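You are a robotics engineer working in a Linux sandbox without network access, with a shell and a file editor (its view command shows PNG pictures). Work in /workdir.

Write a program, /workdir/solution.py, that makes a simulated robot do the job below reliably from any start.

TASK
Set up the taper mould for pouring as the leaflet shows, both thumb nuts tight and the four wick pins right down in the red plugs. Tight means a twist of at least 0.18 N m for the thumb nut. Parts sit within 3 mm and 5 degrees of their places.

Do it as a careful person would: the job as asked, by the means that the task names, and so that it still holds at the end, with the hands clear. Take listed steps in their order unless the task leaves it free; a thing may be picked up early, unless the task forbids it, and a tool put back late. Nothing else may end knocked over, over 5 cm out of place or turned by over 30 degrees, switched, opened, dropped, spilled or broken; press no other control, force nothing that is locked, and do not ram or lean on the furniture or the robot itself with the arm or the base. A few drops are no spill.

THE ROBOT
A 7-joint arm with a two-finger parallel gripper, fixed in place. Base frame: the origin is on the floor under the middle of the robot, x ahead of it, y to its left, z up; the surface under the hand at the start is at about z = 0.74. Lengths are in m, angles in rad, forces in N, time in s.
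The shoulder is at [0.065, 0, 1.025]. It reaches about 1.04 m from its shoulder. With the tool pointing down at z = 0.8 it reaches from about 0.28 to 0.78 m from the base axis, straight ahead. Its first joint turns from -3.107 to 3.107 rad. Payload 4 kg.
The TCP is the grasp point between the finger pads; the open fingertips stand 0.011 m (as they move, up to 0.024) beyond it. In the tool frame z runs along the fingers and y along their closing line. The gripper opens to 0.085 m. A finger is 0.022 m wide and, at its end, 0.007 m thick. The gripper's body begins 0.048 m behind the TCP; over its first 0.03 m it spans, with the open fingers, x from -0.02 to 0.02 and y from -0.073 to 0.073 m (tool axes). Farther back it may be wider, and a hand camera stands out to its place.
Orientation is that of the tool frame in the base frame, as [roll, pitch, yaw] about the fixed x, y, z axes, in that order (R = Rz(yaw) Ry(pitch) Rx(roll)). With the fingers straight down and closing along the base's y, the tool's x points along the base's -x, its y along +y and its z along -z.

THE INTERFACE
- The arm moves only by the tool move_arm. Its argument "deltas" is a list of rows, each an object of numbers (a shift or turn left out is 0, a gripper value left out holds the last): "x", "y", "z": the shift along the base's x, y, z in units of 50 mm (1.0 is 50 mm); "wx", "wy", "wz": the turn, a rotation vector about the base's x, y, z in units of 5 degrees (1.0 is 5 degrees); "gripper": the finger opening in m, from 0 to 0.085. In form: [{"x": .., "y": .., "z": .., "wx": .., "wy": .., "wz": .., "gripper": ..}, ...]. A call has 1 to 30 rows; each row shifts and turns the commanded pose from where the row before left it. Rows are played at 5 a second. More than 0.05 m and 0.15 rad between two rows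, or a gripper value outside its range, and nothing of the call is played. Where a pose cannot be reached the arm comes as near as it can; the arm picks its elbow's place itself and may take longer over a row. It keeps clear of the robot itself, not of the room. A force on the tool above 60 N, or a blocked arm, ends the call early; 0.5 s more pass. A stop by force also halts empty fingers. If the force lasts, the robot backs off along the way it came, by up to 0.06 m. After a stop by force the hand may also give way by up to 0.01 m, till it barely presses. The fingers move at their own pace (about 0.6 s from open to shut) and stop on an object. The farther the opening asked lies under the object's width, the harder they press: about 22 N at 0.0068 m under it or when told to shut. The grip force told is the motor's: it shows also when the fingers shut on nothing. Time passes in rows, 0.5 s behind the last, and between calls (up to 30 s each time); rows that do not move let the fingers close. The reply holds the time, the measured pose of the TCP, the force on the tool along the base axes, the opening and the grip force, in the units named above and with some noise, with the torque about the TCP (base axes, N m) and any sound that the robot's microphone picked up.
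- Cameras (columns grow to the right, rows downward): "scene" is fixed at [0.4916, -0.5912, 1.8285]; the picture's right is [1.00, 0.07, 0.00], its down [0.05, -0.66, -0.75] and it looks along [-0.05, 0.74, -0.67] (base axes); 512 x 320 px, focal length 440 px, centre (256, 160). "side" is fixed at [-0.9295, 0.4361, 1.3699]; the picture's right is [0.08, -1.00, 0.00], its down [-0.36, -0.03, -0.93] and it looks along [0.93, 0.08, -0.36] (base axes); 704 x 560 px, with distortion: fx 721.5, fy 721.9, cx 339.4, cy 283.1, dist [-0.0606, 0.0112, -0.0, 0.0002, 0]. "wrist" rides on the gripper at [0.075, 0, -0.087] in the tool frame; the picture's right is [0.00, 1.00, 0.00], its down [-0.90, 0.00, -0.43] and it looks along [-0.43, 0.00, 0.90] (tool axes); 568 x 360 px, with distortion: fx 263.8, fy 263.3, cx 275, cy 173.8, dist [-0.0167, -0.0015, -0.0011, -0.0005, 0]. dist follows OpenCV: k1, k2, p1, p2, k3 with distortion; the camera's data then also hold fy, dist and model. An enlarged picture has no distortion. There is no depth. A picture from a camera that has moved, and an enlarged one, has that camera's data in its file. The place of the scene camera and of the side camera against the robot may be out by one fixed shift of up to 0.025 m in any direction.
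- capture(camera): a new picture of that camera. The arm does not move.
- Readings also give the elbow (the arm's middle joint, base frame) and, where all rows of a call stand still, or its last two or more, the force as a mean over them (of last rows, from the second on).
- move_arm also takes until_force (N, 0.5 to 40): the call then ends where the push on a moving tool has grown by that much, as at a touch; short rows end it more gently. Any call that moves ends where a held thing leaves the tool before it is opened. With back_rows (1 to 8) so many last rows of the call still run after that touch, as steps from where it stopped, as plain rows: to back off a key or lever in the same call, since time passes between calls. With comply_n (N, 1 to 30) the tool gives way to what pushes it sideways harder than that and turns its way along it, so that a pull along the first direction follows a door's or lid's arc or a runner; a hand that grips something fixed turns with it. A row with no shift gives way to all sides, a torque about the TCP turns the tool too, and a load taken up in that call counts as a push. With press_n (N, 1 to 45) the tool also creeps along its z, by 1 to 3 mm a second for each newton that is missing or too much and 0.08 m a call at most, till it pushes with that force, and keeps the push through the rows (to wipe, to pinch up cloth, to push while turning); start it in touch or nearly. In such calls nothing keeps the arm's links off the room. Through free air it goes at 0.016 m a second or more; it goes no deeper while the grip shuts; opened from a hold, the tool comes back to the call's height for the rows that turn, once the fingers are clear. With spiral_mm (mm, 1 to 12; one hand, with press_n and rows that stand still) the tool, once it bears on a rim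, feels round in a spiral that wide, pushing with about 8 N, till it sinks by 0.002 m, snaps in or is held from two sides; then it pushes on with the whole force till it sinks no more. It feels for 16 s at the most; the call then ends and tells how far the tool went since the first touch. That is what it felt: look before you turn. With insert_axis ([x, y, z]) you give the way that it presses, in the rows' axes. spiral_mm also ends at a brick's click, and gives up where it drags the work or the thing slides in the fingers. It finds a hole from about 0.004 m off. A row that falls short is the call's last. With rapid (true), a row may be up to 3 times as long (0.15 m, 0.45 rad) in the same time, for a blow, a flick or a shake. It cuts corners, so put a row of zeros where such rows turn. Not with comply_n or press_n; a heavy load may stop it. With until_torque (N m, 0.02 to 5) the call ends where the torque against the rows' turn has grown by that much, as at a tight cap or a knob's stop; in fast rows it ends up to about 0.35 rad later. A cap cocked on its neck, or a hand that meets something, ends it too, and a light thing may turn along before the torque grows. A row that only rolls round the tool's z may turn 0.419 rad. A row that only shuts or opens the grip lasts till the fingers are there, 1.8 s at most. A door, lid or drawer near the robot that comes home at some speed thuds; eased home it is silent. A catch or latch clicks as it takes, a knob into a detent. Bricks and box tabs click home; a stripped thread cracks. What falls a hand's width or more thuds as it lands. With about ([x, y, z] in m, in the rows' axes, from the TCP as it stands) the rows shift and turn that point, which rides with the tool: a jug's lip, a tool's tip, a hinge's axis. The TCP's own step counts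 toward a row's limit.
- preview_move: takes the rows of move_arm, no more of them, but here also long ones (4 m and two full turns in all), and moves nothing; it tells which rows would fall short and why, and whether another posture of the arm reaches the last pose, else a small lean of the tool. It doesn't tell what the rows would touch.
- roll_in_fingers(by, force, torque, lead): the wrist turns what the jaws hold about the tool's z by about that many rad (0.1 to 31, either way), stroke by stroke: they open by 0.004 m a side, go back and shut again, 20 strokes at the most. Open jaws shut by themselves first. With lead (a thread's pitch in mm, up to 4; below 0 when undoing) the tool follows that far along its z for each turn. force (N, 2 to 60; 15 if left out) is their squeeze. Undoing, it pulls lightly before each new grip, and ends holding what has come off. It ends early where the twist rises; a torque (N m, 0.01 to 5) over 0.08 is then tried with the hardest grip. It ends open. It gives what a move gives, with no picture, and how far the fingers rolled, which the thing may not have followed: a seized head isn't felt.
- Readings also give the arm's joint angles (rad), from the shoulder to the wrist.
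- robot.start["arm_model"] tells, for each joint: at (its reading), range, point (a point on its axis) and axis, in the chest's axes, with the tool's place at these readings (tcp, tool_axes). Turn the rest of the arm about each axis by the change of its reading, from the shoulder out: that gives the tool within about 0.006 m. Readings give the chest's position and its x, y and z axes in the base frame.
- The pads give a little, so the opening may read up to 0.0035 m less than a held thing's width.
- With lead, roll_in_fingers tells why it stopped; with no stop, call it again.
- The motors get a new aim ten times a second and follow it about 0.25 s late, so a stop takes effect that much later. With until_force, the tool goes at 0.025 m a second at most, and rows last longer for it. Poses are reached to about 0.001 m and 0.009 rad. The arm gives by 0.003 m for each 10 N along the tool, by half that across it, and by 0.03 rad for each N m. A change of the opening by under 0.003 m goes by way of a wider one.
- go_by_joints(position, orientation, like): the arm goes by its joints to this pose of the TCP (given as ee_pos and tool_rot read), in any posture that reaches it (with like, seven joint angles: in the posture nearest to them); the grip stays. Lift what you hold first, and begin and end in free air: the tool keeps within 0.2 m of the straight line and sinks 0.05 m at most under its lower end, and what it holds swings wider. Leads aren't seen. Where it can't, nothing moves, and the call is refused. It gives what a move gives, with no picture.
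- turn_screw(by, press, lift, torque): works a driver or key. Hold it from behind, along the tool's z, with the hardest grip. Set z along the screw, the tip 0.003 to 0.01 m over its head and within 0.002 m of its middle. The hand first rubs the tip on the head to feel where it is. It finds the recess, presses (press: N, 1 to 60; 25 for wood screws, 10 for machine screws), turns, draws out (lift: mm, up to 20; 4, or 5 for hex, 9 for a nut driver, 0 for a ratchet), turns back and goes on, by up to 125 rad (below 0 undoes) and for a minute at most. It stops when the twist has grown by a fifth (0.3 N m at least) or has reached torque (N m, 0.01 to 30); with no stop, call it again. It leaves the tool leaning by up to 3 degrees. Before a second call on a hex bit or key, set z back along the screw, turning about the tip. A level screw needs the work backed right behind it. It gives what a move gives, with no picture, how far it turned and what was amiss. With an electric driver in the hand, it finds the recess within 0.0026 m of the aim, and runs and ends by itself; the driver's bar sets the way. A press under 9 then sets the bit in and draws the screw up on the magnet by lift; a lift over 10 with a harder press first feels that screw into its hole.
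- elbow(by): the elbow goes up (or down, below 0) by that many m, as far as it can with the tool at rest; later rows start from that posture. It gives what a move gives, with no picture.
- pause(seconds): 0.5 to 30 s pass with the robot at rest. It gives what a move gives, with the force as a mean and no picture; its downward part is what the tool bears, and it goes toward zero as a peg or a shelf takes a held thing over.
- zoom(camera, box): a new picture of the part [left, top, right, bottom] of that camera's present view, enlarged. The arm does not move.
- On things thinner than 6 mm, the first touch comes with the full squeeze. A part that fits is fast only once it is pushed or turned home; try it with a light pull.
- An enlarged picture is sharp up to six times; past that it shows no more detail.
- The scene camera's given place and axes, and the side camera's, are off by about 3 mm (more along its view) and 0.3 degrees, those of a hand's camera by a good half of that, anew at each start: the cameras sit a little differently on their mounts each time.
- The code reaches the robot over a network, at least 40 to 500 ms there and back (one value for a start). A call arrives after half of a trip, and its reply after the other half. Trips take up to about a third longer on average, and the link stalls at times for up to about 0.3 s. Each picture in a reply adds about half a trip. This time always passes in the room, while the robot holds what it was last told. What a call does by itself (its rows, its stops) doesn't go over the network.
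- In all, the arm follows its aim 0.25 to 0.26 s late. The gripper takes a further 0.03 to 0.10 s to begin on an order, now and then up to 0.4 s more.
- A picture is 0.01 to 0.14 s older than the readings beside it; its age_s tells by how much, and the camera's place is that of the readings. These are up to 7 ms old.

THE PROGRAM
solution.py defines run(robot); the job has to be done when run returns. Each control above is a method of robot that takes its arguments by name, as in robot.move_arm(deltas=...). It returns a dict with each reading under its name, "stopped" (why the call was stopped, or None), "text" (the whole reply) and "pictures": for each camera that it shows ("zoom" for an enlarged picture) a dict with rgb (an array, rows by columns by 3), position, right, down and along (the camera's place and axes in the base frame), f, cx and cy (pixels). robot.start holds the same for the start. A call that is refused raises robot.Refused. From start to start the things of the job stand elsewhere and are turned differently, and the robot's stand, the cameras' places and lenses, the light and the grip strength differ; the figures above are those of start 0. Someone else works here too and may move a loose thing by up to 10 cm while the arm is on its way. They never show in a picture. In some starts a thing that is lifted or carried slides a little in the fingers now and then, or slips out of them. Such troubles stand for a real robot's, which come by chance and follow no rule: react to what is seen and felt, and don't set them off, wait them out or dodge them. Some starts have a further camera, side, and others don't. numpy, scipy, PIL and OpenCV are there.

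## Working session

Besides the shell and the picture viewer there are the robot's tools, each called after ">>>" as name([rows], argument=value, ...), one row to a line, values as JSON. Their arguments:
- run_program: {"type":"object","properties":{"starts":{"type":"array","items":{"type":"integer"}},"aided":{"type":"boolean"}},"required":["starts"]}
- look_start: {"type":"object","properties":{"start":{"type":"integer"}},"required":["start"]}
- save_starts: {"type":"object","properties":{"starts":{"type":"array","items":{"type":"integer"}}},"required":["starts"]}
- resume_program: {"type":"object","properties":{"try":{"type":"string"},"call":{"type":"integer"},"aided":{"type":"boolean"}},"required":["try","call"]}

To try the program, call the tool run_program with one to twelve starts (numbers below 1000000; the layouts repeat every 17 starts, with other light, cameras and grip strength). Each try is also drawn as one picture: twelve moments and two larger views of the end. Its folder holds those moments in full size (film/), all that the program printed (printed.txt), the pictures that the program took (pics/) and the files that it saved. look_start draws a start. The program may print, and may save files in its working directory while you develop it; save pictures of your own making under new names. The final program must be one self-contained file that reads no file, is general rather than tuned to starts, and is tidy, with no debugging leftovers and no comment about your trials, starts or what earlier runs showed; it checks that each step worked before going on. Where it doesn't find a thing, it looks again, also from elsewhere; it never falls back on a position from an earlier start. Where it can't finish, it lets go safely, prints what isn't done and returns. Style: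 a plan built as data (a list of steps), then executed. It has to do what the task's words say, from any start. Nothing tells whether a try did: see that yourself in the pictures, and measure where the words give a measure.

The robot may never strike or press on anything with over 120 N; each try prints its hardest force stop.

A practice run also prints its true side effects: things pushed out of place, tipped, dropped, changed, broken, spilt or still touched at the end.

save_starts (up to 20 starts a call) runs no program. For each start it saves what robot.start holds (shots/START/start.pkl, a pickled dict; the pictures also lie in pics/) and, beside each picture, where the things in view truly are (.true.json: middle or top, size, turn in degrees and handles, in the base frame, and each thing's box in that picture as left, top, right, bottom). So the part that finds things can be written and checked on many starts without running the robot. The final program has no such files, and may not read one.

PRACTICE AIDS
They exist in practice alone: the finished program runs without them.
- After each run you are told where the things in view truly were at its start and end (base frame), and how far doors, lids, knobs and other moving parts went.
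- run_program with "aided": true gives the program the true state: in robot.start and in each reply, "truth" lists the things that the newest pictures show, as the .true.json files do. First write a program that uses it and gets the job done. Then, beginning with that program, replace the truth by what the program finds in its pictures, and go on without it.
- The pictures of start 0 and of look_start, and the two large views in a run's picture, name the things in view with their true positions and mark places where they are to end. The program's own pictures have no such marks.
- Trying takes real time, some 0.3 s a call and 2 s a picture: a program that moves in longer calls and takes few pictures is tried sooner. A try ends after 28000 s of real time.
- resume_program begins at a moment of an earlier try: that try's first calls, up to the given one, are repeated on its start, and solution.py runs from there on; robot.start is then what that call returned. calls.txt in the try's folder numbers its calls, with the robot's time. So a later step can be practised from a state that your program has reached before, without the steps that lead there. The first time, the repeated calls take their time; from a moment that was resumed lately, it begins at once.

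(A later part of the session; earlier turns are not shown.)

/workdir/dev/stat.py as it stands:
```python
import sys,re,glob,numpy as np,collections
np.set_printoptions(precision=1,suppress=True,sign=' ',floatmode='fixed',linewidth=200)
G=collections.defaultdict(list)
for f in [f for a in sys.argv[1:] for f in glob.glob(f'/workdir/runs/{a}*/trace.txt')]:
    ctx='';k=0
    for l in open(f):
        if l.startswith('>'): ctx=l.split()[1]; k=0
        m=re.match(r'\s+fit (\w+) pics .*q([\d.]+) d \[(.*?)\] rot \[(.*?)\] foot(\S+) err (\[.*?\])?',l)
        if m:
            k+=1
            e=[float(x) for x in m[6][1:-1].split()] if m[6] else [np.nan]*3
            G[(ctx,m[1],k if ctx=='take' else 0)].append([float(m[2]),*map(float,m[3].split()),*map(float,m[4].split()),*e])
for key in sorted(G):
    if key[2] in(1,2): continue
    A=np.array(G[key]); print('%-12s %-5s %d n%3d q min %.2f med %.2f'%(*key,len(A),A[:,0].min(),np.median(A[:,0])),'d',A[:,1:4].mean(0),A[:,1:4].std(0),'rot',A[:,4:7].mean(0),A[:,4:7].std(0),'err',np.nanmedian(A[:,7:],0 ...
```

```bash
cd /workdir; tail -12 /tmp/ps.log; sed -n 20,30p /tmp/ps.log; python3 dev/stat.py 016 | cut -c1-200; f=runs/016_start61/trace.txt; awk '/> choose .*guide/{n++} n>=1' $f | cut -c1-200 | head -90
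```

```text
21:32:47
  RSS %CPU CMD
Mem:            3987         559        3483          13         136        3427
21:33:32
  RSS %CPU CMD
Mem:            3987         559        3483          13         136        3427
  RSS %CPU CMD
Mem:            3987         960        2832          13         413        3026
21:07:07
  RSS %CPU CMD
Mem:            3987         957        2843          13         406        3029
check_seat   guide 0 n  2 q min 0.98 med 0.98 d [ 0.1  0.4  0.8] [ 0.3  0.7  0.1] rot [ 0.0 -0.3  0.1] [ 0.1  0.1  0.1] err [ 0.4  0.3 -0.2] [ 0.2  0.8  0.1]
check_seat   head  0 n  2 q min 0.94 med 0.95 d [ 0.1  0.2  0.5] [ 0.2  0.2  0.0] rot [-0.2 -0.2  0.0] [ 0.1  0.0  0.0] err [-0.2 -0.3 -0.6] [ 0.1  0.3  0.1]
check_seat   nut   0 n  4 q min 0.95 med 0.98 d [ 0.1 -0.2  1.9] [ 1.1  0.5  0.9] rot [ 0.2 -0.1  0.0] [ 0.9  0.3  0.0] err [ 0.9  0.1  1.6] [ 0.9  0.7  0.5]
check_seat   plug  0 n 16 q min 0.93 med 0.98 d [-0.1  0.4  0.8] [ 0.3  0.6  0.3] rot [-0.0 -0.5  0.0] [ 0.4  0.2  0.0] err [ 0.0  0.1 -0.2] [ 0.4  0.2  0.2]
check_seat   tube  0 n 15 q min 0.92 med 0.99 d [ 0.1  0.2  0.4] [ 0.4  0.6  0.5] rot [-0.0  0.1  0.0] [ 0.1  0.1  0.0] err [ 0.3  0.1 -0.6] [ 0.4  0.6  0.6]
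follow_base  base  0 n 33 q min 0.81 med 0.93 d [ 0.2  0.1  0.0] [ 0.4  0.3  0.0] rot [ 0.0  0.0 -0.0] [ 0.0  0.0  0.1] err [ 0.3  0.2  0.1] [ 0.6  0.3  0.0]
follow_base  head  0 n  6 q min 0.28 med 0.85 d [ 0.1  0.7  0.0] [ 0.9  0.6  0.0] rot [ 0.0  0.0 -0.2] [ 0.0  0.0  0.3] err [-0.3  0.0 -1.0] [ 0.8  0.9  0.0]
look_in_hand guide 0 n  4 q min 0.91 med 0.94 d [-0.1  0.1 -0.5] [ 0.3  0.4  0.2] rot [-0.0 -0.0  0.0] [ 0.1  0.1  0.1] err [ 0.1  0.2 -0.2] [ 0.3  0.4  0.2]
look_in_hand head  0 n  7 q min 0.16 med 0.83 d [-0.7 -0.2  0.5] [ 1.8  0.5  1.5] rot [ 0.2  0.3  0.1] [ 0.3  0.8  0.2] err [-0.3  0.1  0.1] [ 0.6  0.2  1.4]
look_in_hand nut   0 n  4 q min 0.78 med 0.84 d [ 0.5  0.1 -0.8] [ 0.2  0.3  0.5] rot [-0.2 -0.3  0.0] [ 0.3  0.2  0.0] err [ 1.0  0.0  0.5] [ 0.7  0.8  0.2]
look_in_hand plug  0 n 32 q min 0.87 med 0.93 d [-0.0 -0.0 -0.2] [ 0.5  0.3  0.4] rot [-0.0  0.3  0.0] [ 0.2  0.2  0.0] err [-0.7  0.2 -1.1] [ 0.3  0.5  0.6]
look_in_hand tube  0 n 32 q min 0.64 med 0.76 d [-0.0 -0.0 -0.2] [ 0.5  0.3  0.6] rot [-0.1 -0.2 -0.0] [ 0.3  0.4  0.0] err [ 0.1  0.2 -0.8] [ 0.5  0.5  0.5]
take         guide 3 n  2 q min 0.99 med 0.99 d [ 0.1 -0.1  0.5] [ 0.1  0.0  0.0] rot [-0.1 -0.2  0.0] [ 0.2  0.0  0.0] err [-0.0  0.0 -0.8] [ 0.4  0.9  0.2]
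take         guide 4 n  2 q min 0.99 med 0.99 d [ 0.0  0.0 -0.1] [ 0.0  0.0  0.2] rot [ 0.0  0.0  0.0] [ 0.0  0.0  0.0] err [-0.0  0.0 -0.9] [ 0.4  0.9  0.1]
take         head  3 n  4 q min 0.91 med 0.97 d [ 0.1 -0.1  0.5] [ 0.3  0.1  0.5] rot [ 0.2 -0.4  0.0] [ 0.1  0.3  0.0] err [ 0.1 -0.2 -0.4] [ 0.4  0.8  0.5]
take         head  4 n  4 q min 0.91 med 0.96 d [-0.1 -0.0  0.0] [ 0.1  0.0  0.0] rot [ 0.0  0.0  0.0] [ 0.0  0.0  0.0] err [ 0.1 -0.2 -1.0] [ 0.3  0.8  0.0]
take         nut   3 n  4 q min 0.88 med 0.93 d [ 0.0  0.4 -3.2] [ 0.7  0.1  0.5] rot [-0.5 -0.4 -0.1] [ 0.9  0.1  0.1] err [ 69.8 -78.8 -69.5] [ 103.9  118.0  105.1]
take         nut   4 n  4 q min 0.83 med 0.86 d [-0.1  0.3  0.0] [ 0.5  0.1  0.0] rot [ 0.0  0.0  0.0] [ 0.0  0.0  0.0] err [ 69.7 -78.2 -71.0] [ 104.6  117.7  105.0]
take         plug  3 n 18 q min 0.48 med 0.96 d [ 0.0  0.1  0.7] [ 0.2  0.1  0.4] rot [-0.1  0.2  0.0] [ 0.1  0.4  0.1] err [-0.1 -0.1 -0.5] [ 0.4  0.4  0.4]
take         plug  4 n 18 q min 0.48 med 0.97 d [-0.2 -0.2  0.0] [ 0.2  0.1  0.0] rot [ 0.0  0.0  0.0] [ 0.0  0.0  0.0] err [-0.3 -0.2 -1.3] [ 0.5  0.4  0.0]
take         tube  3 n 21 q min 0.86 med 0.94 d [-0.2 -0.1  0.3] [ 0.2  0.2  0.5] rot [-0.3  0.3  0.0] [ 0.3  0.3  0.0] err [ 0.1  0.0 -0.6] [ 0.3  0.4  0.6]
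take         tube  4 n 21 q min 0.84 med 0.92 d [ 0.2  0.1  0.0] [ 0.3  0.2  0.0] rot [ 0.0  0.0  0.0] [ 0.0  0.0  0.0] err [ 0.2  0.1 -1.0] [ 0.5  0.3  0.0]
> choose ('guide', 0)
> take ('guide', [652.0, -391.0, 754.0], 4)
   #275 t572 move[18]  p [ 646.9 -387.5  935.4] F [ 0.2 -0.3 -0.3] w37.8 j3 -0.4 j7 -1.1 
     fit guide pics [277] q1.00 d [-0.7  0.4  0.6] rot [ 0.1  1.0  0.0] foot12.0 err [-0.2 -0.6 -1.0] i76
     fit guide pics [277] q1.00 d [-0.2  0.0 -0.2] rot [-0.0  0.0 -0.0] foot11.8 err [-0.3 -0.6 -1.2] i77
   #278 t579 move[8] {'until_force': 6} p [ 650.8 -390.2  806.3] F [-0.3 -0.1  0.7] w37.8 j3 -0.4 j7 -1.1 
     fit guide pics [277, 279] q0.99 d [-0.0 -0.1  0.5] rot [-0.2 -0.2  0.0] foot12.3 err [-0.3 -0.6 -0.7] i78
     fit guide pics [277, 279] q0.99 d [-0.0  0.0 -0.2] rot [-0.0  0.0  0.0] foot12.1 err [-0.3 -0.6 -0.9] i79
   #280 t582 move[4] {'until_force': 6} p [ 650.3 -390.5  777.3] F [ 0.4 -0.5 -0.4] w37.8 j3 -0.4 j7 -1.1 
   #281 t584 move[2]  p [ 650.4 -390.5  777.5] F [ 0.2  0.0 -0.4] w20.2 j3 -0.4 j7 -1.1 
   #282 t585 move[4]  p [ 650.8 -389.7  816.8] F [ 0.9  0.1 -0.1] w20.2 j3 -0.4 j7 -1.1 
> approach ('guide', 0)
   #283 t590 move[23]  p [445.9 -57.7 941.0] F [ 0.3 -0.8 -0.2] w20.2 j3 -1.0 j7 -0.3 
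> follow_base
     fit head pics [284] q0.94 d [ 0.1  0.2  0.0] rot [-0.0 -0.0 -0.1] foot110.0 err [-0.0 -0.7 -1.0] i80
> look_in_hand
     fit guide pics [285] q0.91 d [-0.4  0.6 -0.6] rot [ 0.1  0.0  0.0] foot176.2 err [ 0.7 -0.1  0.2] i81
   #286 t594 move[9]  p [ 450.7 -157.1  940.6] F [ 0.9  0.0  0.4] w20.2 j3 -1.0 j7 -0.1 
   #287 t595 move[2] {'until_force': 6} p [ 450.5 -157.1  926.3] F [ 0.4  1.0 -1.0] w20.2 j3 -1.0 j7 -0.1 
> set_in ('guide', 0)
> look_in_hand
     fit guide pics [288] q0.97 d [-0.2 -0.4 -0.2] rot [-0.1 -0.0 -0.1] foot161.7 err [-0.0 -0.1 -0.3] i82
   #289 t597 move[2] {'until_force': 6} p [ 450.1 -158.3  921.2] F [ 0.5 -0.8 -0.9] w20.2 j3 -1.0 j7 -0.1 
   #290 t598 move[2] {'until_force': 6} p [ 450.2 -158.3  921.2] F [ 0.4 -0.3 -0.3] w20.2 j3 -1.0 j7 -0.1 
   #291 t599 move[2] {'until_force': 6} p [ 450.2 -158.3  921.2] F [ 0.0 -0.3 -0.7] w20.2 j3 -1.0 j7 -0.1 
   #292 t600 move[2] {'until_force': 6} p [ 450.8 -157.4  922.0] F [ 0.1  0.4 -0.5] w20.2 j3 -1.0 j7 -0.1 
   #293 t602 move[2] {'until_force': 6} p [ 450.2 -158.0  921.6] F [-0.1 -0.3 -0.2] w20.2 j3 -1.0 j7 -0.1 
   #294 t604 move[12] {'until_force': 5} p [ 450.7 -157.7  899.5] F [-0.8 -0.8 -0.2] w20.2 j3 -0.9 j7 -0.1 stopped in row 11: the force on the tool changed by as much as was asked; the commanded pose 
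> let_go
   #295 t606 move[2]  p [ 450.1 -158.3  899.3] F [-0.1  0.9 -0.9] w28.5 j3 -0.9 j7 -0.1 
   #296 t608 move[5]  p [ 449.4 -158.2  944.6] F [-0.4 -0.2  0.2] w28.5 j3 -1.0 j7 -0.1 
> check_seat ('guide', 0)
     fit guide pics [297] q0.98 d [ 0.4 -0.3  0.8] rot [ 0.1 -0.4  0.2] foot134.8 err [ 0.3 -0.2 -0.2] i83
> choose ('nut', -115)
> take ('nut', [428.0, -294.0, 748.0], 0)
   #298 t612 move[12]  p [ 428.7 -294.3  937.4] F [ 0.2  0.3  0.0] w43.1 j3 -0.7 j7 -0.5 
     fit nut pics [300] q0.97 d [ 0.7 -0.3  4.4] rot [ 0.1  0.4  0.0] foot4.0 err [ 0.8 -1.0  3.0] i84
     fit nut pics [300] q0.95 d [ 0.1 -0.1  0.4] rot [ 0.0  0.0 -0.0] foot4.5 err [ 0.9 -1.1  3.5] i85
   #301 t620 move[8] {'until_force': 6} p [ 428.2 -294.4  804.3] F [ 0.1 -1.6  0.4] w43.1 j3 -0.6 j7 -0.6 
     fit nut pics [300, 302] q0.96 d [-0.5  0.5 -2.7] rot [ 0.4 -0.5  0.0] foot1.7 err [ 0.4 -0.7  0.7] i86
     fit nut pics [300, 302] q0.87 d [-0.6  0.5  0.0] rot [ 0.0 -0.0 -0.0] foot0.0 err [-0.2 -0.2 -1.0] i87
   #303 t623 move[5] {'until_force': 6} p [ 427.7 -293.4  766.4] F [ 0.0 -0.3 -0.6] w43.1 j3 -0.6 j7 -0.6 
   #304 t624 move[2]  p [ 427.5 -293.3  766.4] F [-0.4 -0.2 -0.5] w24.2 j3 -0.6 j7 -0.6 
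   #305 t626 move[4]  p [ 427.1 -292.9  806.8] F [-0.5  0.2 -0.1] w24.2 j3 -0.6 j7 -0.6 
> approach ('nut', -115)
   #306 t629 move[15]  p [ 334.2 -162.3  942.2] F [-0.3  0.1 -0.5] w24.2 j3 -0.9 j7 -0.3 
> follow_base
     fit head pics [307] q0.77 d [-0.5  0.8  0.0] rot [ 0.0 -0.0  0.0] foot110.0 err [-0.6 -0.1 -1.0] i88
> look_in_hand
     fit nut pics [308] q0.86 d [ 0.6  0.1 -0.6] rot [ 0.3 -0.7  0.0] foot176.5 err [-0.0 -0.5 -0.5] i89
   #309 t632 move[2] {'until_force': 6} p [ 333.9 -161.8  927.6] F [ 0.6 -0.2 -0.7] w24.2 j3 -0.9 j7 -0.3 
> set_in ('nut', -115)
> look_in_hand
     fit nut pics [310] q0.90 d [ 0.2  0.5 -0.7] rot [-0.3 -0.2 -0.0] foot162.6 err [ 0.7 -0.6  0.6] i90
   #311 t633 move[2] {'until_force': 6} p [ 334.5 -161.1  921.9] F [ 0.4 -0.3 -0.3] w24.2 j3 -0.9 j7 -0.3 
   #312 t635 move[6] {'until_force': 5} p [ 334.4 -161.4  914.2] F [ 1.0 -0.2  0.3] w24.2 j3 -0.9 j7 -0.3 stopped in row 5: the force on the tool changed by as much as was asked; the commanded pose no
> let_go
   #313 t636 move[2]  p [ 334.4 -161.4  914.2] F [-0.3 -0.1  0.9] w33.0 j3 -0.9 j7 -0.3 
   #314 t638 move[5]  p [ 334.5 -160.5  958.7] F [-1.0 -0.4  0.3] w33.6 j3 -1.0 j7 -0.2 
> check_seat ('nut', -115)
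     fit nut pics [315] q1.00 d [ 1.2 -0.4  3.0] rot [-1.1  0.3  0.0] foot150.5 err [ 1.1 -0.5  1.5] i91
   #316 t641 move[6]  p [ 335.1 -162.0  948.1] F [ 0.1  0.3  0.1] w37.5 j3 -0.9 j7 -0.2 
   #317 t643 move[4] {'until_force': 6} p [ 334.6 -162.0  918.4] F [ 0.8  0.3 -0.9] w37.4 j3 -0.9 j7 -0.3 
   #318 t705 roll[0] {'by': 31, 'force': 15, 'torque': 0.27, 'lead': 1} p [ 335.2 -161.3  916.4] F [ 0.8  0.0  0.4] w37.5 j3 0.5 j7 -2.6  fingers rolled: 15.359
   #319 t710 move[23] {'until_force': 6} p [ 335.8 -161.2  916.2] F [-0.4 -1.1  1.0] w37.5 j3 0.1 j7 0.1 
   #320 t711 move[2] {'until_force': 6} p [ 335.4 -162.1  916.3] F [-0.1 -0.7  0.5] w37.5 j3 0.1 j7 0.1 
   #321 t712 move[2] {'until_force': 6} p [ 335.0 -161.9  916.8] F [ 0.1 -0.1 -0.3] w37.5 j3 0.1 j7 0.1 
   #322 t774 roll[0] {'by': 31, 'force': 15, 'torque': 0.27, 'lead': 1} p [ 334.2 -162.1  914.4] F [ 0.3  0.8 -0.3] w39.2 j3 0.8 j7 -2.6  fingers rolled: 15.533
   #323 t780 move[24] {'until_force': 6} p [ 334.2 -162.4  914.2] F [ 0.0  0.0  0.2] w39.2 j3 0.2 j7 0.1 
   #324 t781 move[2] {'until_force': 6} p [ 334.2 -162.2  914.1] F [ 0.1  0.3 -0.6] w39.2 j3 0.2 j7 0.1 
   #325 t782 move[2] {'until_force': 6} p [ 334.2 -162.2  914.1] F [ 0.0 -0.3  0.1] w39.2 j3 0.2 j7 0.1 
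   #326 t783 move[2] {'until_force': 6} p [ 335.3 -162.2  914.2] F [ 0.2  0.7  0.1] w39.2 j3 0.2 j7 0.1 
   #327 t857 roll[0] {'by': 31, 'force': 15, 'torque': 0.27, 'lead': 1} p [ 335.1 -162.3  913.3] F [ 0.2  0.5  0.2] w39.7 j3 1.5 j7 -2.3 the twist at the wrist rose to the torque asked for fingers rol
   #328 t858 move[2]  p [ 335.1 -162.2  924.4] F [-0.6  0.6 -0.1] w39.0 j3 1.5 j7 -2.4 
> check_seat ('nut', -115)
     fit nut pics [329] q0.98 d [-1.5  0.6  1.4] rot [ 0.0 -0.4 -0.0] foot143.4 err [-1.6  0.6  2.4] i92
   #330 t860 move[3]  p [ 335.4 -162.0  949.2] F [-0.1 -0.7  0.5] w39.0 j3 1.6 j7 -2.4 
   #331 t865 go_b[0]  p [ 335.4 -162.0  949.4] F [ 0.6 -0.4 -0.2] w39.6 j3 0.0 j7 -2.2 
> choose ('nut', 115)
> take ('nut', [474.0, -350.0, 748.0], 0)
   #332 t869 move[11]  p [ 475.1 -349.0  935.7] F [ 0.1  0.9  0.6] w43.7 j3 0.0 j7 -1.9 
     fit nut pics [334] q0.97 d [-0.9 -0.4  3.6] rot [-1.2 -0.9 -0.0] foot3.6 err [ 138.5 -188.2 -137.4] i93
     fit nut pics [334] q0.97 d [-0.2 -0.0  0.5] rot [-0.0  0.0  0.0] foot4.2 err [ 138.3 -188.2 -136.8] i94
   #335 t876 move[8] {'until_force': 6} p [ 472.3 -349.6  804.1] F [ 0.4 -0.3 -0.1] w43.2 j3 0.0 j7 -1.9 
     fit nut pics [334, 336] q0.88 d [ 0.5  0.3 -2.7] rot [-1.5 -0.2 -0.1] foot1.5 err [ 138.9 -187.9 -139.5] i95
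     fit nut pics [334, 336] q0.83 d [ 0.5  0.4  0.0] rot [-0.0 -0.0  0.0] foot0.0 err [ 139.3 -187.5 -141.0] i96
   #337 t879 move[5] {'until_force': 6} p [ 473.6 -350.4  766.8] F [ 0.9 -0.2  0.4] w43.2 j3 0.0 j7 -1.9 
   #338 t880 move[2] {'until_force': 6} p [ 474.3 -349.5  766.9] F [-0.2  0.5  0.5] w43.1 j3 0.0 j7 -1.9 
   #339 t882 move[2]  p [ 474.5 -349.4  766.6] F [-0.1  0.2 -0.4] w24.1 j3 0.0 j7 -1.9 
   #340 t883 move[4]  p [ 474.6 -350.4  806.5] F [ 0.8  0.2  0.0] w24.1 j3 0.0 j7 -1.9 
```

```bash
cd /workdir; ls; wc -l src/*.py dev/*.py; ls runs | tail -20; cat src/h_job.py
```

```text
dev
pics
runs
shots
solution.py
src
start0
   149 src/a_geometry.py
   105 src/b_parts.py
   221 src/c_vision.py
   162 src/d_finder.py
   195 src/e_arm.py
   147 src/f_planner.py
   108 src/g_scene.py
   409 src/h_job.py
    46 dev/collect1.py
    29 dev/collect2.py
    32 dev/dims.py
    63 dev/dims2.py
     7 dev/ed.py
    60 dev/exp1.py
    22 dev/exp2.py
    18 dev/leaf.py
    39 dev/lib0.py
    44 dev/meas.py
    13 dev/mont.py
    38 dev/rebias.py
     8 dev/show.py
  1458 dev/sol.py
    15 dev/stat.py
    25 dev/tfind.py
    15 dev/tplan.py
    81 dev/trace.py
    43 dev/util.py
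    14 dev/vfit.py
     8 dev/vmask.py
  3574 total
012_start51
012_start52
012_start53
012_start54
012_start55
012_start56
012_start57
012_start58
012_start59
013_start51
013_start55
013_start56
013_start66
014_start57
014_start61
015_start57
016_start57
016_start61
016_start68
016_start69
# ---------------------------------------------------------------------------------------------------
# The job
# ---------------------------------------------------------------------------------------------------

BEARINGS = np.arange(-57, 118, 13.4) * DEG
TIGHT = 0.27


class Setback(Exception):
    """Something went wrong that another look and another go may mend."""


class Unfinished(Exception):
    """The job cannot be taken further."""


def facing(target, heading, pitch, away):
    """The tool pose from which the camera has a target in the clear part of its picture."""
    rotation = pointing(heading, pitch)
    return pose(target - away * rotation @ turn(-12 * DEG * Y) @ Z - rotation @ LENS[:3, 3], rotation)


def station(angle, radius=0.5, height=1.24):
    """A tool pose for looking down on a slice of the bench."""
    return facing(from_polar(angle, radius, height, 0, 0, 0)[:3, 3], angle + 90 * DEG, -12 * DEG, 0)


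def on_its_side(kind):
    return pose(kind.width / 2 * Z, turn(90 * DEG * (Y if kind.round else X)))


def beside(point):
    """The bearings of the stations round a point."""
    return np.clip(bearing(point), BEARINGS[1], BEARINGS[-2]) + np.arange(-2, 3) * 13 * DEG


class Job:
    def __init__(self, robot):
        self.arm = Arm(robot)
        self.scene = None
        self.held = None
        self.hold = None
        self.done = set()

    # Moving about

    def load(self):
        """The solids of the hand and of what it holds, in the tool frame."""
        solids = hand(round(self.arm.width + 2 * MM, 3))
        if self.held is None:
            return solids
        low, high = self.held.corners.min(0), self.held.corners.max(0)
        return solids + [Solid(False, (low + high) / 2, (high - low) / 2)]

    def overhead(self, tool):
        return raised(tool, skin(self.load(), 0.05), OVERHEAD)

    def check_grip(self):
        if self.held is not None and not -5 * MM < self.arm.width - self.hold.width < 2.5 * MM:
            name, self.held = self.held.kind.name, None
            raise Setback(f"the {name} is not in the fingers")

    def travel(self, tool, opening=None):
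        """Goes over everything to a pose in free air."""
        for _ in range(3):
            obstacles = self.scene.obstacles() if self.scene else COLUMN
            path = way(self.arm.tool, tool, self.load(), obstacles, 0.03 if self.held else 0.044)
            self.arm.follow(path, opening)
            self.check_grip()
            if self.arm.near(tool, 6 * MM):
                return
            if self.held is None:
                self.arm.untangle()
        raise Setback("the arm did not get there")

    def lower(self, tool, step=0.02):
        """Goes straight to a pose, ready to stop at a touch."""
        self.arm.go(tool, step, until_force=6)
        self.check_grip()
        if not self.arm.near(tool, 5 * MM):
            raise Setback("the hand met something on its way down")

    def rise(self, height):
        for lifted in (height, height / 2, height / 4):
            if joints(shifted(self.arm.tool, lifted * Z)):
                break
        self.arm.shift(lifted * Z, 0.015)
        self.check_grip()

    # Looking

    def survey(self, angles, radius=0.5, height=1.24):
        """Pictures of the bench from stations on an arc round the shoulder."""
        arm, views = self.arm, []
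        here = bearing(arm.tool[:3, 3])
        for angle in angles if abs(here - angles[0]) < abs(here - angles[-1]) else angles[::-1]:
            tool = station(angle, radius, height)
            self.travel(tool, None if self.held else FULL_OPENING)
            views += [self.past_load(arm.picture(box)) for box in ((0.035, 0, 0.635, 0.6), (0.265, 0, 0.865, 0.6))]
        return views

    def views_round(self, thing):
        """Pictures of a thing from all sides, and from close above it."""
        tools = [facing(thing.middle, bearing(thing.middle) + heading * DEG, pitch * DEG, 0.36)
                 for heading, pitch in ((60, 17), (134, -40), (226, 17), (300, -40))]
        for side in (90, -90):
            rotation = thing.place[:3, :3] @ pointing(side * DEG)
            tools.append(self.overhead(pose(thing.middle - 0.04 * rotation[:, 0], rotation)))
        views = []
        for tool in tools:
            if joints(tool) and clearance(tool, self.load(), self.scene.obstacles()) > 0.015:
                self.travel(tool)
                views.append(self.picture_of(thing.corners, 0.08))
        return views

    def find_base(self, rounds):
        views = []
        for angles, radius in rounds:
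            views += self.survey(angles, radius)
            for place in Chart(views, *WORKSPACE).find(BASE, 1):
                return level(place), views
        raise Unfinished("the base is not to be seen")

    def begin(self):
        """Finds the base, learns from it how the camera sits, and finds everything else."""
        arm = self.arm
        arm.shift(max(0, 1.14 - arm.tool[2, 3]) * Z)
        arm.untangle()
        place, views = self.find_base([(BEARINGS, 0.5), (BEARINGS + 7 * DEG, 0.42)])
        self.scene = scene = Scene(place, views)
        near = self.views_round(scene.base)
        arm.mount, place, quality = calibrate(BASE, scene.base.place, scene.screened(near))
        for view in views:
            view.camera = view.camera @ arm.mount
        scene.move_base(level(place))
        chart = scene.take_stock(views, *WORKSPACE)
        scene.fixtures, (scene.spots, scene.room) = chart.fixtures(), chart.clearings()
        self.search()

    def search(self, point=None):
        """Looks for missing things: round a point first, then all over the bench, then from elsewhere."""
        rounds = [(BEARINGS, 0.5, 1.24, WORKSPACE), (BEARINGS + 7 * DEG, 0.58, 1.2, WORKSPACE)]
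        if point is not None:
            rounds.insert(0, (beside(point), 0.5, 1.24, (point, 0.3)))
        for angles, radius, height, area in rounds:
            if any(map(self.scene.missing, MOVABLE)):
                self.scene.take_stock(self.survey(angles, radius, height), *area)

    def follow_base(self):
        """Measures the base anew if the mould does not stand where it did; tells if it stood."""
        scene = self.scene
        top = scene.in_mould(HEAD) or scene.base
        view = self.picture_of(top.corners)
        place, quality = fit(top.kind, top.place, scene.screened([view], top), leeway(3, 0.01, 0.01, 1), 5 * MM)
        if quality > 0.45 and norm(carry(place, top.kind.corners) - top.corners, axis=1).max() < 2.5 * MM:
            return True
        scene.move_base(self.find_base([(beside(scene.base.middle), 0.5), (BEARINGS, 0.45)])[0])
        views = scene.screened(self.views_round(scene.base), scene.base)
        scene.move_base(level(fit(BASE, scene.base.place, views, leeway(3, 0.01, 0.01, 1), 4 * MM)[0]))
        return False

    def past_load(self, view):
        return view.behind([(self.arm.tool @ self.held.place, self.held.kind.solids)] if self.held else [])

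    def picture_of(self, points, margin=0.15):
        return self.past_load(self.arm.picture_of(points, margin))

    def look_in_hand(self):
        """Measures how the held part sits in the fingers."""
        arm, held = self.arm, self.held
        view = arm.picture_of(carry(arm.tool, held.corners), 0.3)
        spread = np.array([3 * MM, 0.5 * MM, 3 * MM, 1 * DEG, 4 * DEG, 1 * DEG])
        place, quality = fit(held.kind, held.place, [view.seen_from(arm.tool)], spread, 4 * MM)
        if quality < 0.45:
            raise Setback(f"the {held.kind.name} has shifted in the fingers")
        held.place = place

    # Handling

    def choose(self, seat):
        """The loose part that is best taken to a seat, with the way to hold it."""
        kind, scene = seat.kind, self.scene
        things = [thing for thing in scene.loose if thing.kind is kind]
        if not things:
            raise Unfinished(f"no further {kind.name} is to be seen")
        options = [(self.to_seat(thing, seat), thing) for thing in things]
        return min(options, key=lambda option: option[0].cost)

    def to_seat(self, thing, seat, but=None):
        kind, obstacles = seat.kind, self.scene.obstacles(but or thing)
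        rises = (0.04, (seat.entry - seat.foot + 10) * MM)
        route = functools.partial(transfer, kind, thing.place, self.scene.place_of(seat), obstacles=obstacles, rises=rises)
        best = route([hold for hold in HOLDS[kind] if hold.square])
        return route(HOLDS[kind]) if best.cost > 3 and kind in (GUIDE, PIN) else best

    def clearings(self, thing, place):
        """Poses on free parts of the bench for a part that is turned like `place`, the roomiest first."""
        scene, kind = self.scene, thing.kind
        obstacles = scene.obstacles(thing)
        nearest = cKDTree(obstacles[:, :2])
        options = []
        for spot, angle in itertools.product(scene.spots, np.arange(0, 1 if kind.round else 180, 15) * DEG):
            rest = pose(spot, turn((angle + bearing(spot)) * Z)) @ place
            corners = carry(rest, kind.corners)
            radius = norm((spot - SHOULDER)[:2])
            if 0.3 < radius < 0.66:
                room = min(nearest.query(corners[:, :2])[0].min(), 2 * min(within(scene.outline, c) for c in corners[::5]))
                if room > 0.012:
                    options.append((min(room, 0.08) - 0.05 * norm(spot - thing.middle), rest))
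        return [rest for _, rest in sorted(options, key=lambda option: -option[0])]

    def stage(self, thing, seat):
        """Sets a part down on a clearing, upright or a quarter turn nearer to it, for a better grip."""
        kind, obstacles = thing.kind, self.scene.obstacles(thing)
        upright = kind.reversible or lean(thing.place) < 115 * DEG
        rest = np.eye(4) if upright else on_its_side(kind)
        for place in self.clearings(thing, rest)[:60:4]:
            if not upright or self.to_seat(Thing(kind, place), seat, thing).hold:
                move = transfer(kind, thing.place, place, HOLDS[kind], obstacles, (0.04, 0.04))
                if move.hold:
                    self.take(thing, move)
                    self.set_down(move.drop.tool @ inverse(move.hold.tool))
                    return True
        return False

    def take(self, thing, move):
        """Looks at a part from overhead and from close by, grips it and lifts it."""
        arm, scene, kind = self.arm, self.scene, thing.kind
        hold, opening = move.hold, move.pick.opening
        thing.place = move.pick.tool @ inverse(hold.tool)
        self.travel(self.overhead(shifted(move.pick.tool, 0.04 * Z)), opening)
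        if not scene.confirm([arm.picture((0.15, 0, 0.85, 0.7))]):
            raise Setback("something has been moved")
        views = []
        for clear in (0.025, None):
            views.append(arm.picture_of(thing.corners, 0.4 if kind.round else 0.1))
            place, quality = locate(thing, scene.screened(views, thing), leeway(4, 3, 3, 3), 6 * MM if clear else 3 * MM)
            if quality < 0.45:
                scene.loose.remove(thing)
                raise Setback(f"the {kind.name} is not as it was seen")
            thing.place = place
            tool = place @ hold.tool
            if clear:
                self.lower(shifted(tool, (thing.corners[:, 2].max() + clear - lowest(tool, opening)) * Z))
        tool = shifted(tool, max(0, FLOOR - lowest(tool, hold.width)) * Z)
        self.lower(tool, 0.01)
        arm.settle(tool, 0.7 * MM)
        arm.grip(0)
        scene.loose.remove(thing)
        self.held, self.hold = Thing(kind, inverse(arm.tool) @ thing.place), hold
        self.check_grip()
        self.rise(0.04)

    def let_go(self):
        """Opens the fingers and draws the hand back; returns the part where it was left."""
        thing = Thing(self.held.kind, self.arm.tool @ self.held.place)
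        self.arm.grip(self.hold.width + 8 * MM)
        self.held = None
        self.rise(0.045)
        return thing

    def set_down(self, place):
        self.travel(self.overhead(place @ inverse(self.held.place)))
        self.look_in_hand()
        tool = place @ inverse(self.held.place)
        self.lower(shifted(tool, 8 * MM * Z))
        self.arm.go(shifted(tool, -3 * MM * Z), 2 * MM, until_force=4)
        self.check_grip()
        self.scene.loose.append(self.let_go())

    def approach(self, seat):
        """Brings the held part over its seat, checking on the mould on the way; returns the part's place."""
        kind, depth = seat.kind, (seat.entry - seat.foot) * MM
        for _ in range(3):
            drop = stance(kind, self.scene.place_of(seat), self.hold, self.scene.obstacles(), depth + 0.01, (4 * MM,))
            if drop.tool is None:
                break
            place = drop.tool @ inverse(self.hold.tool)
            above = self.overhead(place @ inverse(self.held.place))
            sides = [shifted(above, side * place[:3, 1]) for side in ((0,) if kind.round else (-0.1, 0.1))]
            self.travel(min(sides, key=lambda tool: abs(polar(tool)[1] - 0.4)))
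            if self.follow_base():
                self.look_in_hand()
                if not kind.round:
                    self.travel(self.overhead(place @ inverse(self.held.place)))
                self.lower(shifted(place, (depth + 8 * MM) * Z) @ inverse(self.held.place))
                return place
        raise Setback(f"the {kind.name} cannot be brought to its seat")

    def set_in(self, seat, place):
        """Lowers the held part into its seat by feel."""
        arm, kind, depth = self.arm, seat.kind, (seat.entry - seat.foot) * MM

        def left():
            self.check_grip()
            return (arm.tool @ self.held.place)[2, 3] - place[2, 3]

        for _ in range(3):
            self.look_in_hand()
            if kind is PIN:
                place = self.hole_for(seat, place)
            tool = place @ inverse(self.held.place)
            arm.settle(shifted(tool, (depth + 3 * MM) * Z), 0.5 * MM, self.held.corners)
            arm.go(shifted(tool, -3 * MM * Z), 2.5 * MM, until_force=5)
            if left() > 2 * MM and kind is not PIN:
                arm.feel_in()
            if left() < 2 * MM:
                return
            arm.shift((depth + 8 * MM - left()) * Z, 0.01)
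        raise Setback(f"the {kind.name} does not go in")

    def hole_for(self, seat, place):
        """A pin's place, moved under its hole as the guide shows it from here."""
        guide = self.scene.in_mould(GUIDE)
        hole = np.array([seat.x, 0, 8]) * MM
        view = self.picture_of(carry(guide.place, hole + circle(8) * 0.03))
        seen, quality = fit(GUIDE, guide.place, self.scene.screened([view], guide), leeway(1.5, 0.01, 0.01, 0.2), 2.5 * MM)
        return shifted(place, (carry(seen, hole) - place[:3, 3]) * (X + Y)) if quality > 0.5 else place

    def check_seat(self, seat):
        thing, wanted = self.scene.seated[seat], self.scene.place_of(seat)
        view = self.arm.picture_of(thing.corners, 0.3 if seat.kind.round else 0.05)
        place, quality = fit(seat.kind, thing.place, self.scene.screened([view], thing), leeway(1, 3, 2, 0.5), 3 * MM)
        return quality > 0.4 and norm(place[:3, 3] - wanted[:3, 3]) < 3 * MM

    # The steps

    def place(self, seat):
        move, thing = self.choose(seat)
        for _ in range(3):
            if move.hold is None and any(self.stage(each, seat) for each in list(self.scene.loose) if each.kind is seat.kind):
                move, thing = self.choose(seat)
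        if move.hold is None:
            raise Unfinished(f"no {seat.kind.name} can be gripped")
        self.take(thing, move)
        place = self.approach(seat)
        self.set_in(seat, place)
        self.let_go()
        self.scene.seated[seat] = Thing(seat.kind, place)
        self.check_seat(seat)

    def tighten(self, seat):
        arm, nut = self.arm, self.scene.seated[seat]
        hold = max((hold for hold in HOLDS[NUT] if hold.square), key=lambda hold: hold.tool[2, 3])
        opening = hold.width + 12 * MM
        tool = stance(NUT, nut.place, hold, self.scene.obstacles(nut), 0.02, (6 * MM,)).tool
        self.travel(shifted(tool, 0.03 * Z), opening)
        self.lower(tool, 0.01)
        for _ in range(5):
            arm.settle(pose((*tool[:2, 3], arm.tool[2, 3]), tool[:3, :3]), 0.4 * MM)
            if arm.roll(TIGHT):
                break
        nut.place = shifted(nut.place, -5.5 * MM * Z)
        self.rise(0.045)
        self.check_seat(seat)
        self.rise(0.1)
        arm.untangle()

    def put_away(self):
        """Sets the held part down on a clearing."""
        kind, obstacles = self.held.kind, self.scene.obstacles()
        here = Thing(kind, self.arm.tool @ self.held.place)
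        for rest in (np.eye(4), on_its_side(kind)):
            for place in self.clearings(here, rest)[:60:2]:
                drop = stance(kind, place, self.hold, obstacles, 0.04, (4 * MM,))
                if drop.tool is not None:
                    return self.set_down(drop.tool @ inverse(self.hold.tool))
        raise Unfinished(f"there is no room to set the {kind.name} down")

    def recover(self):
        """Gets the hand free and empty, and takes stock."""
        point = self.arm.tool[:3, 3]
        self.rise(0.05)
        if self.held is not None:
            self.put_away()
        self.search(point)


Step = namedtuple("Step", "words action seat")
PLAN = [
    *(Step(f"plug {k} in its socket", Job.place, Seat(PLUG, x, 12, 18)) for k, x in enumerate(SOCKETS, 1)),
    *(Step(f"tube {k} on its plug", Job.place, Seat(TUBE, x, 26, 36)) for k, x in enumerate(SOCKETS, 1)),
    Step("pouring head on the tubes", Job.place, Seat(HEAD, 0, 110, 154)),
    Step("pin guide on the head", Job.place, Seat(GUIDE, 0, 134, 154)),
    *(Step(f"thumb nut {k} {words}", action, Seat(NUT, x, 147.5, 154)) for k, x in enumerate(STUDS, 1)
      for words, action in (("on its stud", Job.place), ("tight", Job.tighten))),
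    *(Step(f"wick pin {k} down in its plug", Job.place, Seat(PIN, x, 25, 142)) for k, x in enumerate(SOCKETS, 1)),
]


def run(robot):
    job = Job(robot)
    try:
        job.begin()
        for _ in range(len(PLAN) + 6):
            step = next((step for step in PLAN if step not in job.done), None)
            if step is None:
                break
            try:
                step.action(job, step.seat)
                job.done.add(step)
            except Setback as setback:
                print(f"{step.words}: {setback}")
                job.recover()
    except (Unfinished, Setback) as reason:
        print(f"Stopping: {reason}")
    for step in PLAN:
        if step not in job.done:
            print(f"Not done: {step.words}")
```

```bash
cd /workdir; cat src/a_geometry.py src/b_parts.py
```

```text
"""Sets up the taper mould: plugs, tubes, pouring head, pin guide, thumb nuts and wick pins.

The hand camera finds every part by fitting a model of its edges to pictures. Each part is looked at
before it is gripped and again in the fingers, is set in by feel, and is checked in its seat.
"""
import copy
import functools
import itertools
import math
from collections import namedtuple
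from dataclasses import dataclass

import cv2
import numpy as np
from scipy import ndimage
from scipy.spatial import cKDTree
from scipy.spatial.transform import Rotation

# ---------------------------------------------------------------------------------------------------
# Poses and solids (metres and radians; a pose is a 4 x 4 matrix)
# ---------------------------------------------------------------------------------------------------

X, Y, Z = np.eye(3)
MM = 0.001
DEG = math.pi / 180
norm = np.linalg.norm


def turn(vector):
    return cv2.Rodrigues(np.array(vector, float))[0]


def turn_between(start, end):
    """The rotation vector, in outer axes, that leads from one pose's orientation to another's."""
    return Rotation.from_matrix(end[:3, :3] @ start[:3, :3].T).as_rotvec()


def unit(vectors):
    return vectors / np.maximum(norm(vectors, axis=-1, keepdims=True), 1e-12)


def swing(start, end):
    """The least rotation vector that takes one direction into another."""
    axis = np.cross(start, end)
    return (unit(axis) if norm(axis) > 1e-9 else X) * math.atan2(norm(axis), start @ end)


def wrap(angle):
    return (angle + math.pi) % (2 * math.pi) - math.pi


def pose(position=(0, 0, 0), rotation=np.eye(3)):
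    result = np.eye(4)
    result[:3, :3], result[:3, 3] = rotation, position
    return result


def inverse(frame):
    return pose(-frame[:3, :3].T @ frame[:3, 3], frame[:3, :3].T)


def carry(frame, points):
    return np.asarray(points, float) @ frame[:3, :3].T + frame[:3, 3]


def shifted(frame, shift):
    return pose(frame[:3, 3] + shift, frame[:3, :3])


def turned(frame, vector, pivot):
    rotation = turn(vector)
    return pose(pivot + rotation @ (frame[:3, 3] - pivot), rotation @ frame[:3, :3])


def lean(frame):
    """The angle between a pose's z axis and the vertical."""
    return math.acos(np.clip(frame[2, 2], -1, 1))


def circle(count):
    angles = np.arange(count) * 2 * math.pi / count
    return np.stack([np.cos(angles), np.sin(angles), 0 * angles], 1)


def spaced(start, end, step):
    return np.linspace(start, end, max(2, math.ceil(norm(np.subtract(end, start)) / step) + 1))


Solid = namedtuple("Solid", "round centre half")


def block(xs, ys, zs):
    """A box from its spans in mm; a single number stands for a span to both sides."""
    spans = np.array([(-s, s) if np.isscalar(s) else sorted(s) for s in (xs, ys, zs)]) * MM
    return Solid(False, spans.mean(1), (spans[:, 1] - spans[:, 0]) / 2)


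def drum(radius, zs, x=0):
    """A cylinder along z, in mm."""
    return block((x - radius, x + radius), radius, zs)._replace(round=True)


def distance(solids, points):
    """Signed distance from each point to the nearest solid."""
    nearest = np.full(points.shape[:-1], np.inf)
    for solid in solids:
        offset = points - solid.centre
        over = np.abs(offset) - solid.half
        if solid.round:
            over = np.stack([np.hypot(offset[..., 0], offset[..., 1]) - solid.half[0], over[..., 2]], -1)
        nearest = np.minimum(nearest, norm(np.maximum(over, 0), axis=-1) + np.minimum(over.max(-1), 0))
    return nearest


def first_hit(solids, eye, points):
    """Where the sight line to each point first meets a solid: 1 at the point, infinite if never."""
    rays = points - eye
    rays = np.where(np.abs(rays) < 1e-12, 1e-12, rays)
    first = np.full(points.shape[:-1], np.inf)
    for solid in solids:
        start = eye - solid.centre
        low, high = (-solid.half - start) / rays, (solid.half - start) / rays
        enter, leave = np.minimum(low, high).max(-1), np.maximum(low, high).min(-1)
        if solid.round:
            a, b = (rays[..., :2] ** 2).sum(-1), rays[..., :2] @ start[:2]
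            square = b * b - a * (start[:2] @ start[:2] - solid.half[0] ** 2)
            root = np.sqrt(np.maximum(square, 0))
            enter = np.maximum(enter, (-b - root) / a)
            leave = np.where(square > 0, np.minimum(leave, (root - b) / a), -np.inf)
        first = np.where((enter < leave) & (enter > 0), np.minimum(first, enter), first)
    return first


def skin(solids, step):
    """Points spread over the surfaces of solids."""
    points = []
    for solid in solids:
        if solid.round:
            radius, height = solid.half[0], solid.half[2]
            rim = circle(max(4, math.ceil(2 * math.pi * radius / step))) * radius
            local = [rim + z * Z for z in spaced(-height, height, step)]
            local = np.vstack(local + [rim / 2 + height * Z, rim / 2 - height * Z])
        else:
            local = np.stack(np.meshgrid(*[spaced(-h, h, step) for h in solid.half]), -1).reshape(-1, 3)
            local = local[(np.abs(local) > solid.half - 1e-9).any(1)]
        points.append(local + solid.centre)
    return np.vstack(points)


# ---------------------------------------------------------------------------------------------------
# The parts (sizes in mm; each has its origin under its middle and z up as it sits in the mould)
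# ---------------------------------------------------------------------------------------------------

BENCH = 0.739
SOCKETS = (-23, 23, -69, 69)
STUDS = (-115, 115)

# A tone weighs the logarithms of red, green and blue so that one material stands out from its
# surroundings. "any" takes whatever change of colour there is.
TONES = {
    "red": (1.4, -1.4, 0), "unred": (-1.4, 1.4, 0), "green": (-1, 1, 0), "brown": (1, -1, 0),
    "blue": (-0.7, 0, 0.7), "gold": (-0.3, 1.7, -1.4), "pale": (-0.3, 0, 1.3), "dull": (0.3, 0, -1.3),
    "dark": (-0.8, 0, 0), "shaded": (-0.4, -0.5, -0.4), "any": (0, 0, 0),
}

Outline = namedtuple("Outline", "solids tone weight", defaults=(1.0,))
Loop = namedtuple("Loop", "points along tone facing weight")


def ring(radius, z, tone, x=0, facing=1, weight=1.0):
    """A round edge on a face that looks up (or down); the tone is higher inside."""
    rim = circle(min(48, max(14, round(4 * radius))))
    return Loop((rim * radius + x * X + z * Z) * MM, np.cross(Z, rim), tone, facing, weight)


def border(half_x, half_y, z, tone):
    """A rectangular edge on a face that looks up; the tone is higher inside."""
    corners = np.array([(sx * half_x, sy * half_y, z) for sx, sy in ((1, 1), (-1, 1), (-1, -1), (1, -1))]) * MM
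    sides = [spaced(a, b, 4 * MM)[1:-1] for a, b in zip(corners, np.roll(corners, -1, 0))]
    return Loop(np.vstack(sides), np.vstack([np.tile(unit(s[1] - s[0]), (len(s), 1)) for s in sides]), tone, 1, 1.0)


@dataclass(eq=False)
class Kind:
    """A sort of thing: its shape, and the edges that it shows."""
    name: str
    count: int
    solids: list
    outlines: list
    loops: list = ()
    reversible: bool = False

    def __post_init__(self):
        self.round = self.solids[0].round
        self.corners = skin(self.solids, 25 * MM)
        self.step = np.clip(np.ptp(self.corners, axis=0).max() / 40, 2 * MM, 12 * MM)
        self.skin = skin(self.solids, max(5 * MM, self.step))
        self.middle = self.solids[0].centre
        self.width = 2 * self.solids[0].half[1]


def base_kind():
    slab = block(134.9, 40, (2.2, 17.9))
    return Kind("base", 1, [slab] + [drum(3, (17, 154), x) for x in STUDS], [Outline([slab], "blue")],
                [ring(15.1, 16.2, "shaded", x, weight=0.3) for x in SOCKETS])


def plug_kind():
    solids = [drum(14.4, (0.5, 14)), drum(9.5, (14, 20.5)), drum(8.4, (20.5, 23.8))]
    return Kind("plug", 4, solids, [Outline(solids, "red")], [ring(7.27, 23.8, "shaded", weight=0.4)])


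def tube_kind():
    wall = [drum(12.8, (0, 90))]
    rims = [ring(radius, z, tone, facing=facing) for radius, tone in ((12.74, "pale"), (9.74, "dull"))
            for z, facing in ((0, -1), (90, 1))]
    return Kind("tube", 4, wall, [Outline(wall, "any", 0.25)], rims, reversible=True)


def head_kind():
    solids = [block(132, 24, (0, 8))] + [block(*spans, (0, 24)) for side in (-1, 1) for spans in
                                         ((132, (21 * side, 24 * side)), ((96 * side, 132 * side), 24))]
    loops = [border(95.7, 20.9, 24, "shaded")] + [ring(3.4, 24, "shaded", x) for x in STUDS]
    loops += [ring(9.08, 7.5, "brown", x, weight=0.5) for x in SOCKETS]
    loops += [ring(14, 0, "shaded", x, facing=-1, weight=0.5) for x in SOCKETS]
    return Kind("head", 1, solids, [Outline([block(132, 23.93, (0, 24))], "green")], loops)


def guide_kind():
    bar = [block(132, 10, (0, 8))]
    return Kind("guide", 1, bar, [Outline(bar, "pale")],
                [ring(1.7, 5.6, "dull", x) for x in SOCKETS] + [ring(3.4, 6.4, "dull", x) for x in STUDS])


def nut_kind():
    solids = [drum(12.7, (4, 14)), drum(7, (0, 4))]
    return Kind("nut", 2, solids, [Outline(solids, "gold")],
                [ring(3.25, 14, "shaded"), ring(3.25, 0, "shaded", facing=-1)])


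def pin_kind():
    knob, shank = drum(6.3, (117, 130.7)), drum(1.5, (0, 117))
    return Kind("pin", 4, [knob, shank], [Outline([knob], "dark"), Outline([shank], "any", 0.04)])


def leaflet_kind():
    board = [block(210, (0, 310), (-2, 0))]
    return Kind("leaflet", 1, board, [Outline(board, "pale")])


BASE, PLUG, TUBE, HEAD = base_kind(), plug_kind(), tube_kind(), head_kind()
GUIDE, NUT, PIN, LEAFLET = guide_kind(), nut_kind(), pin_kind(), leaflet_kind()
```

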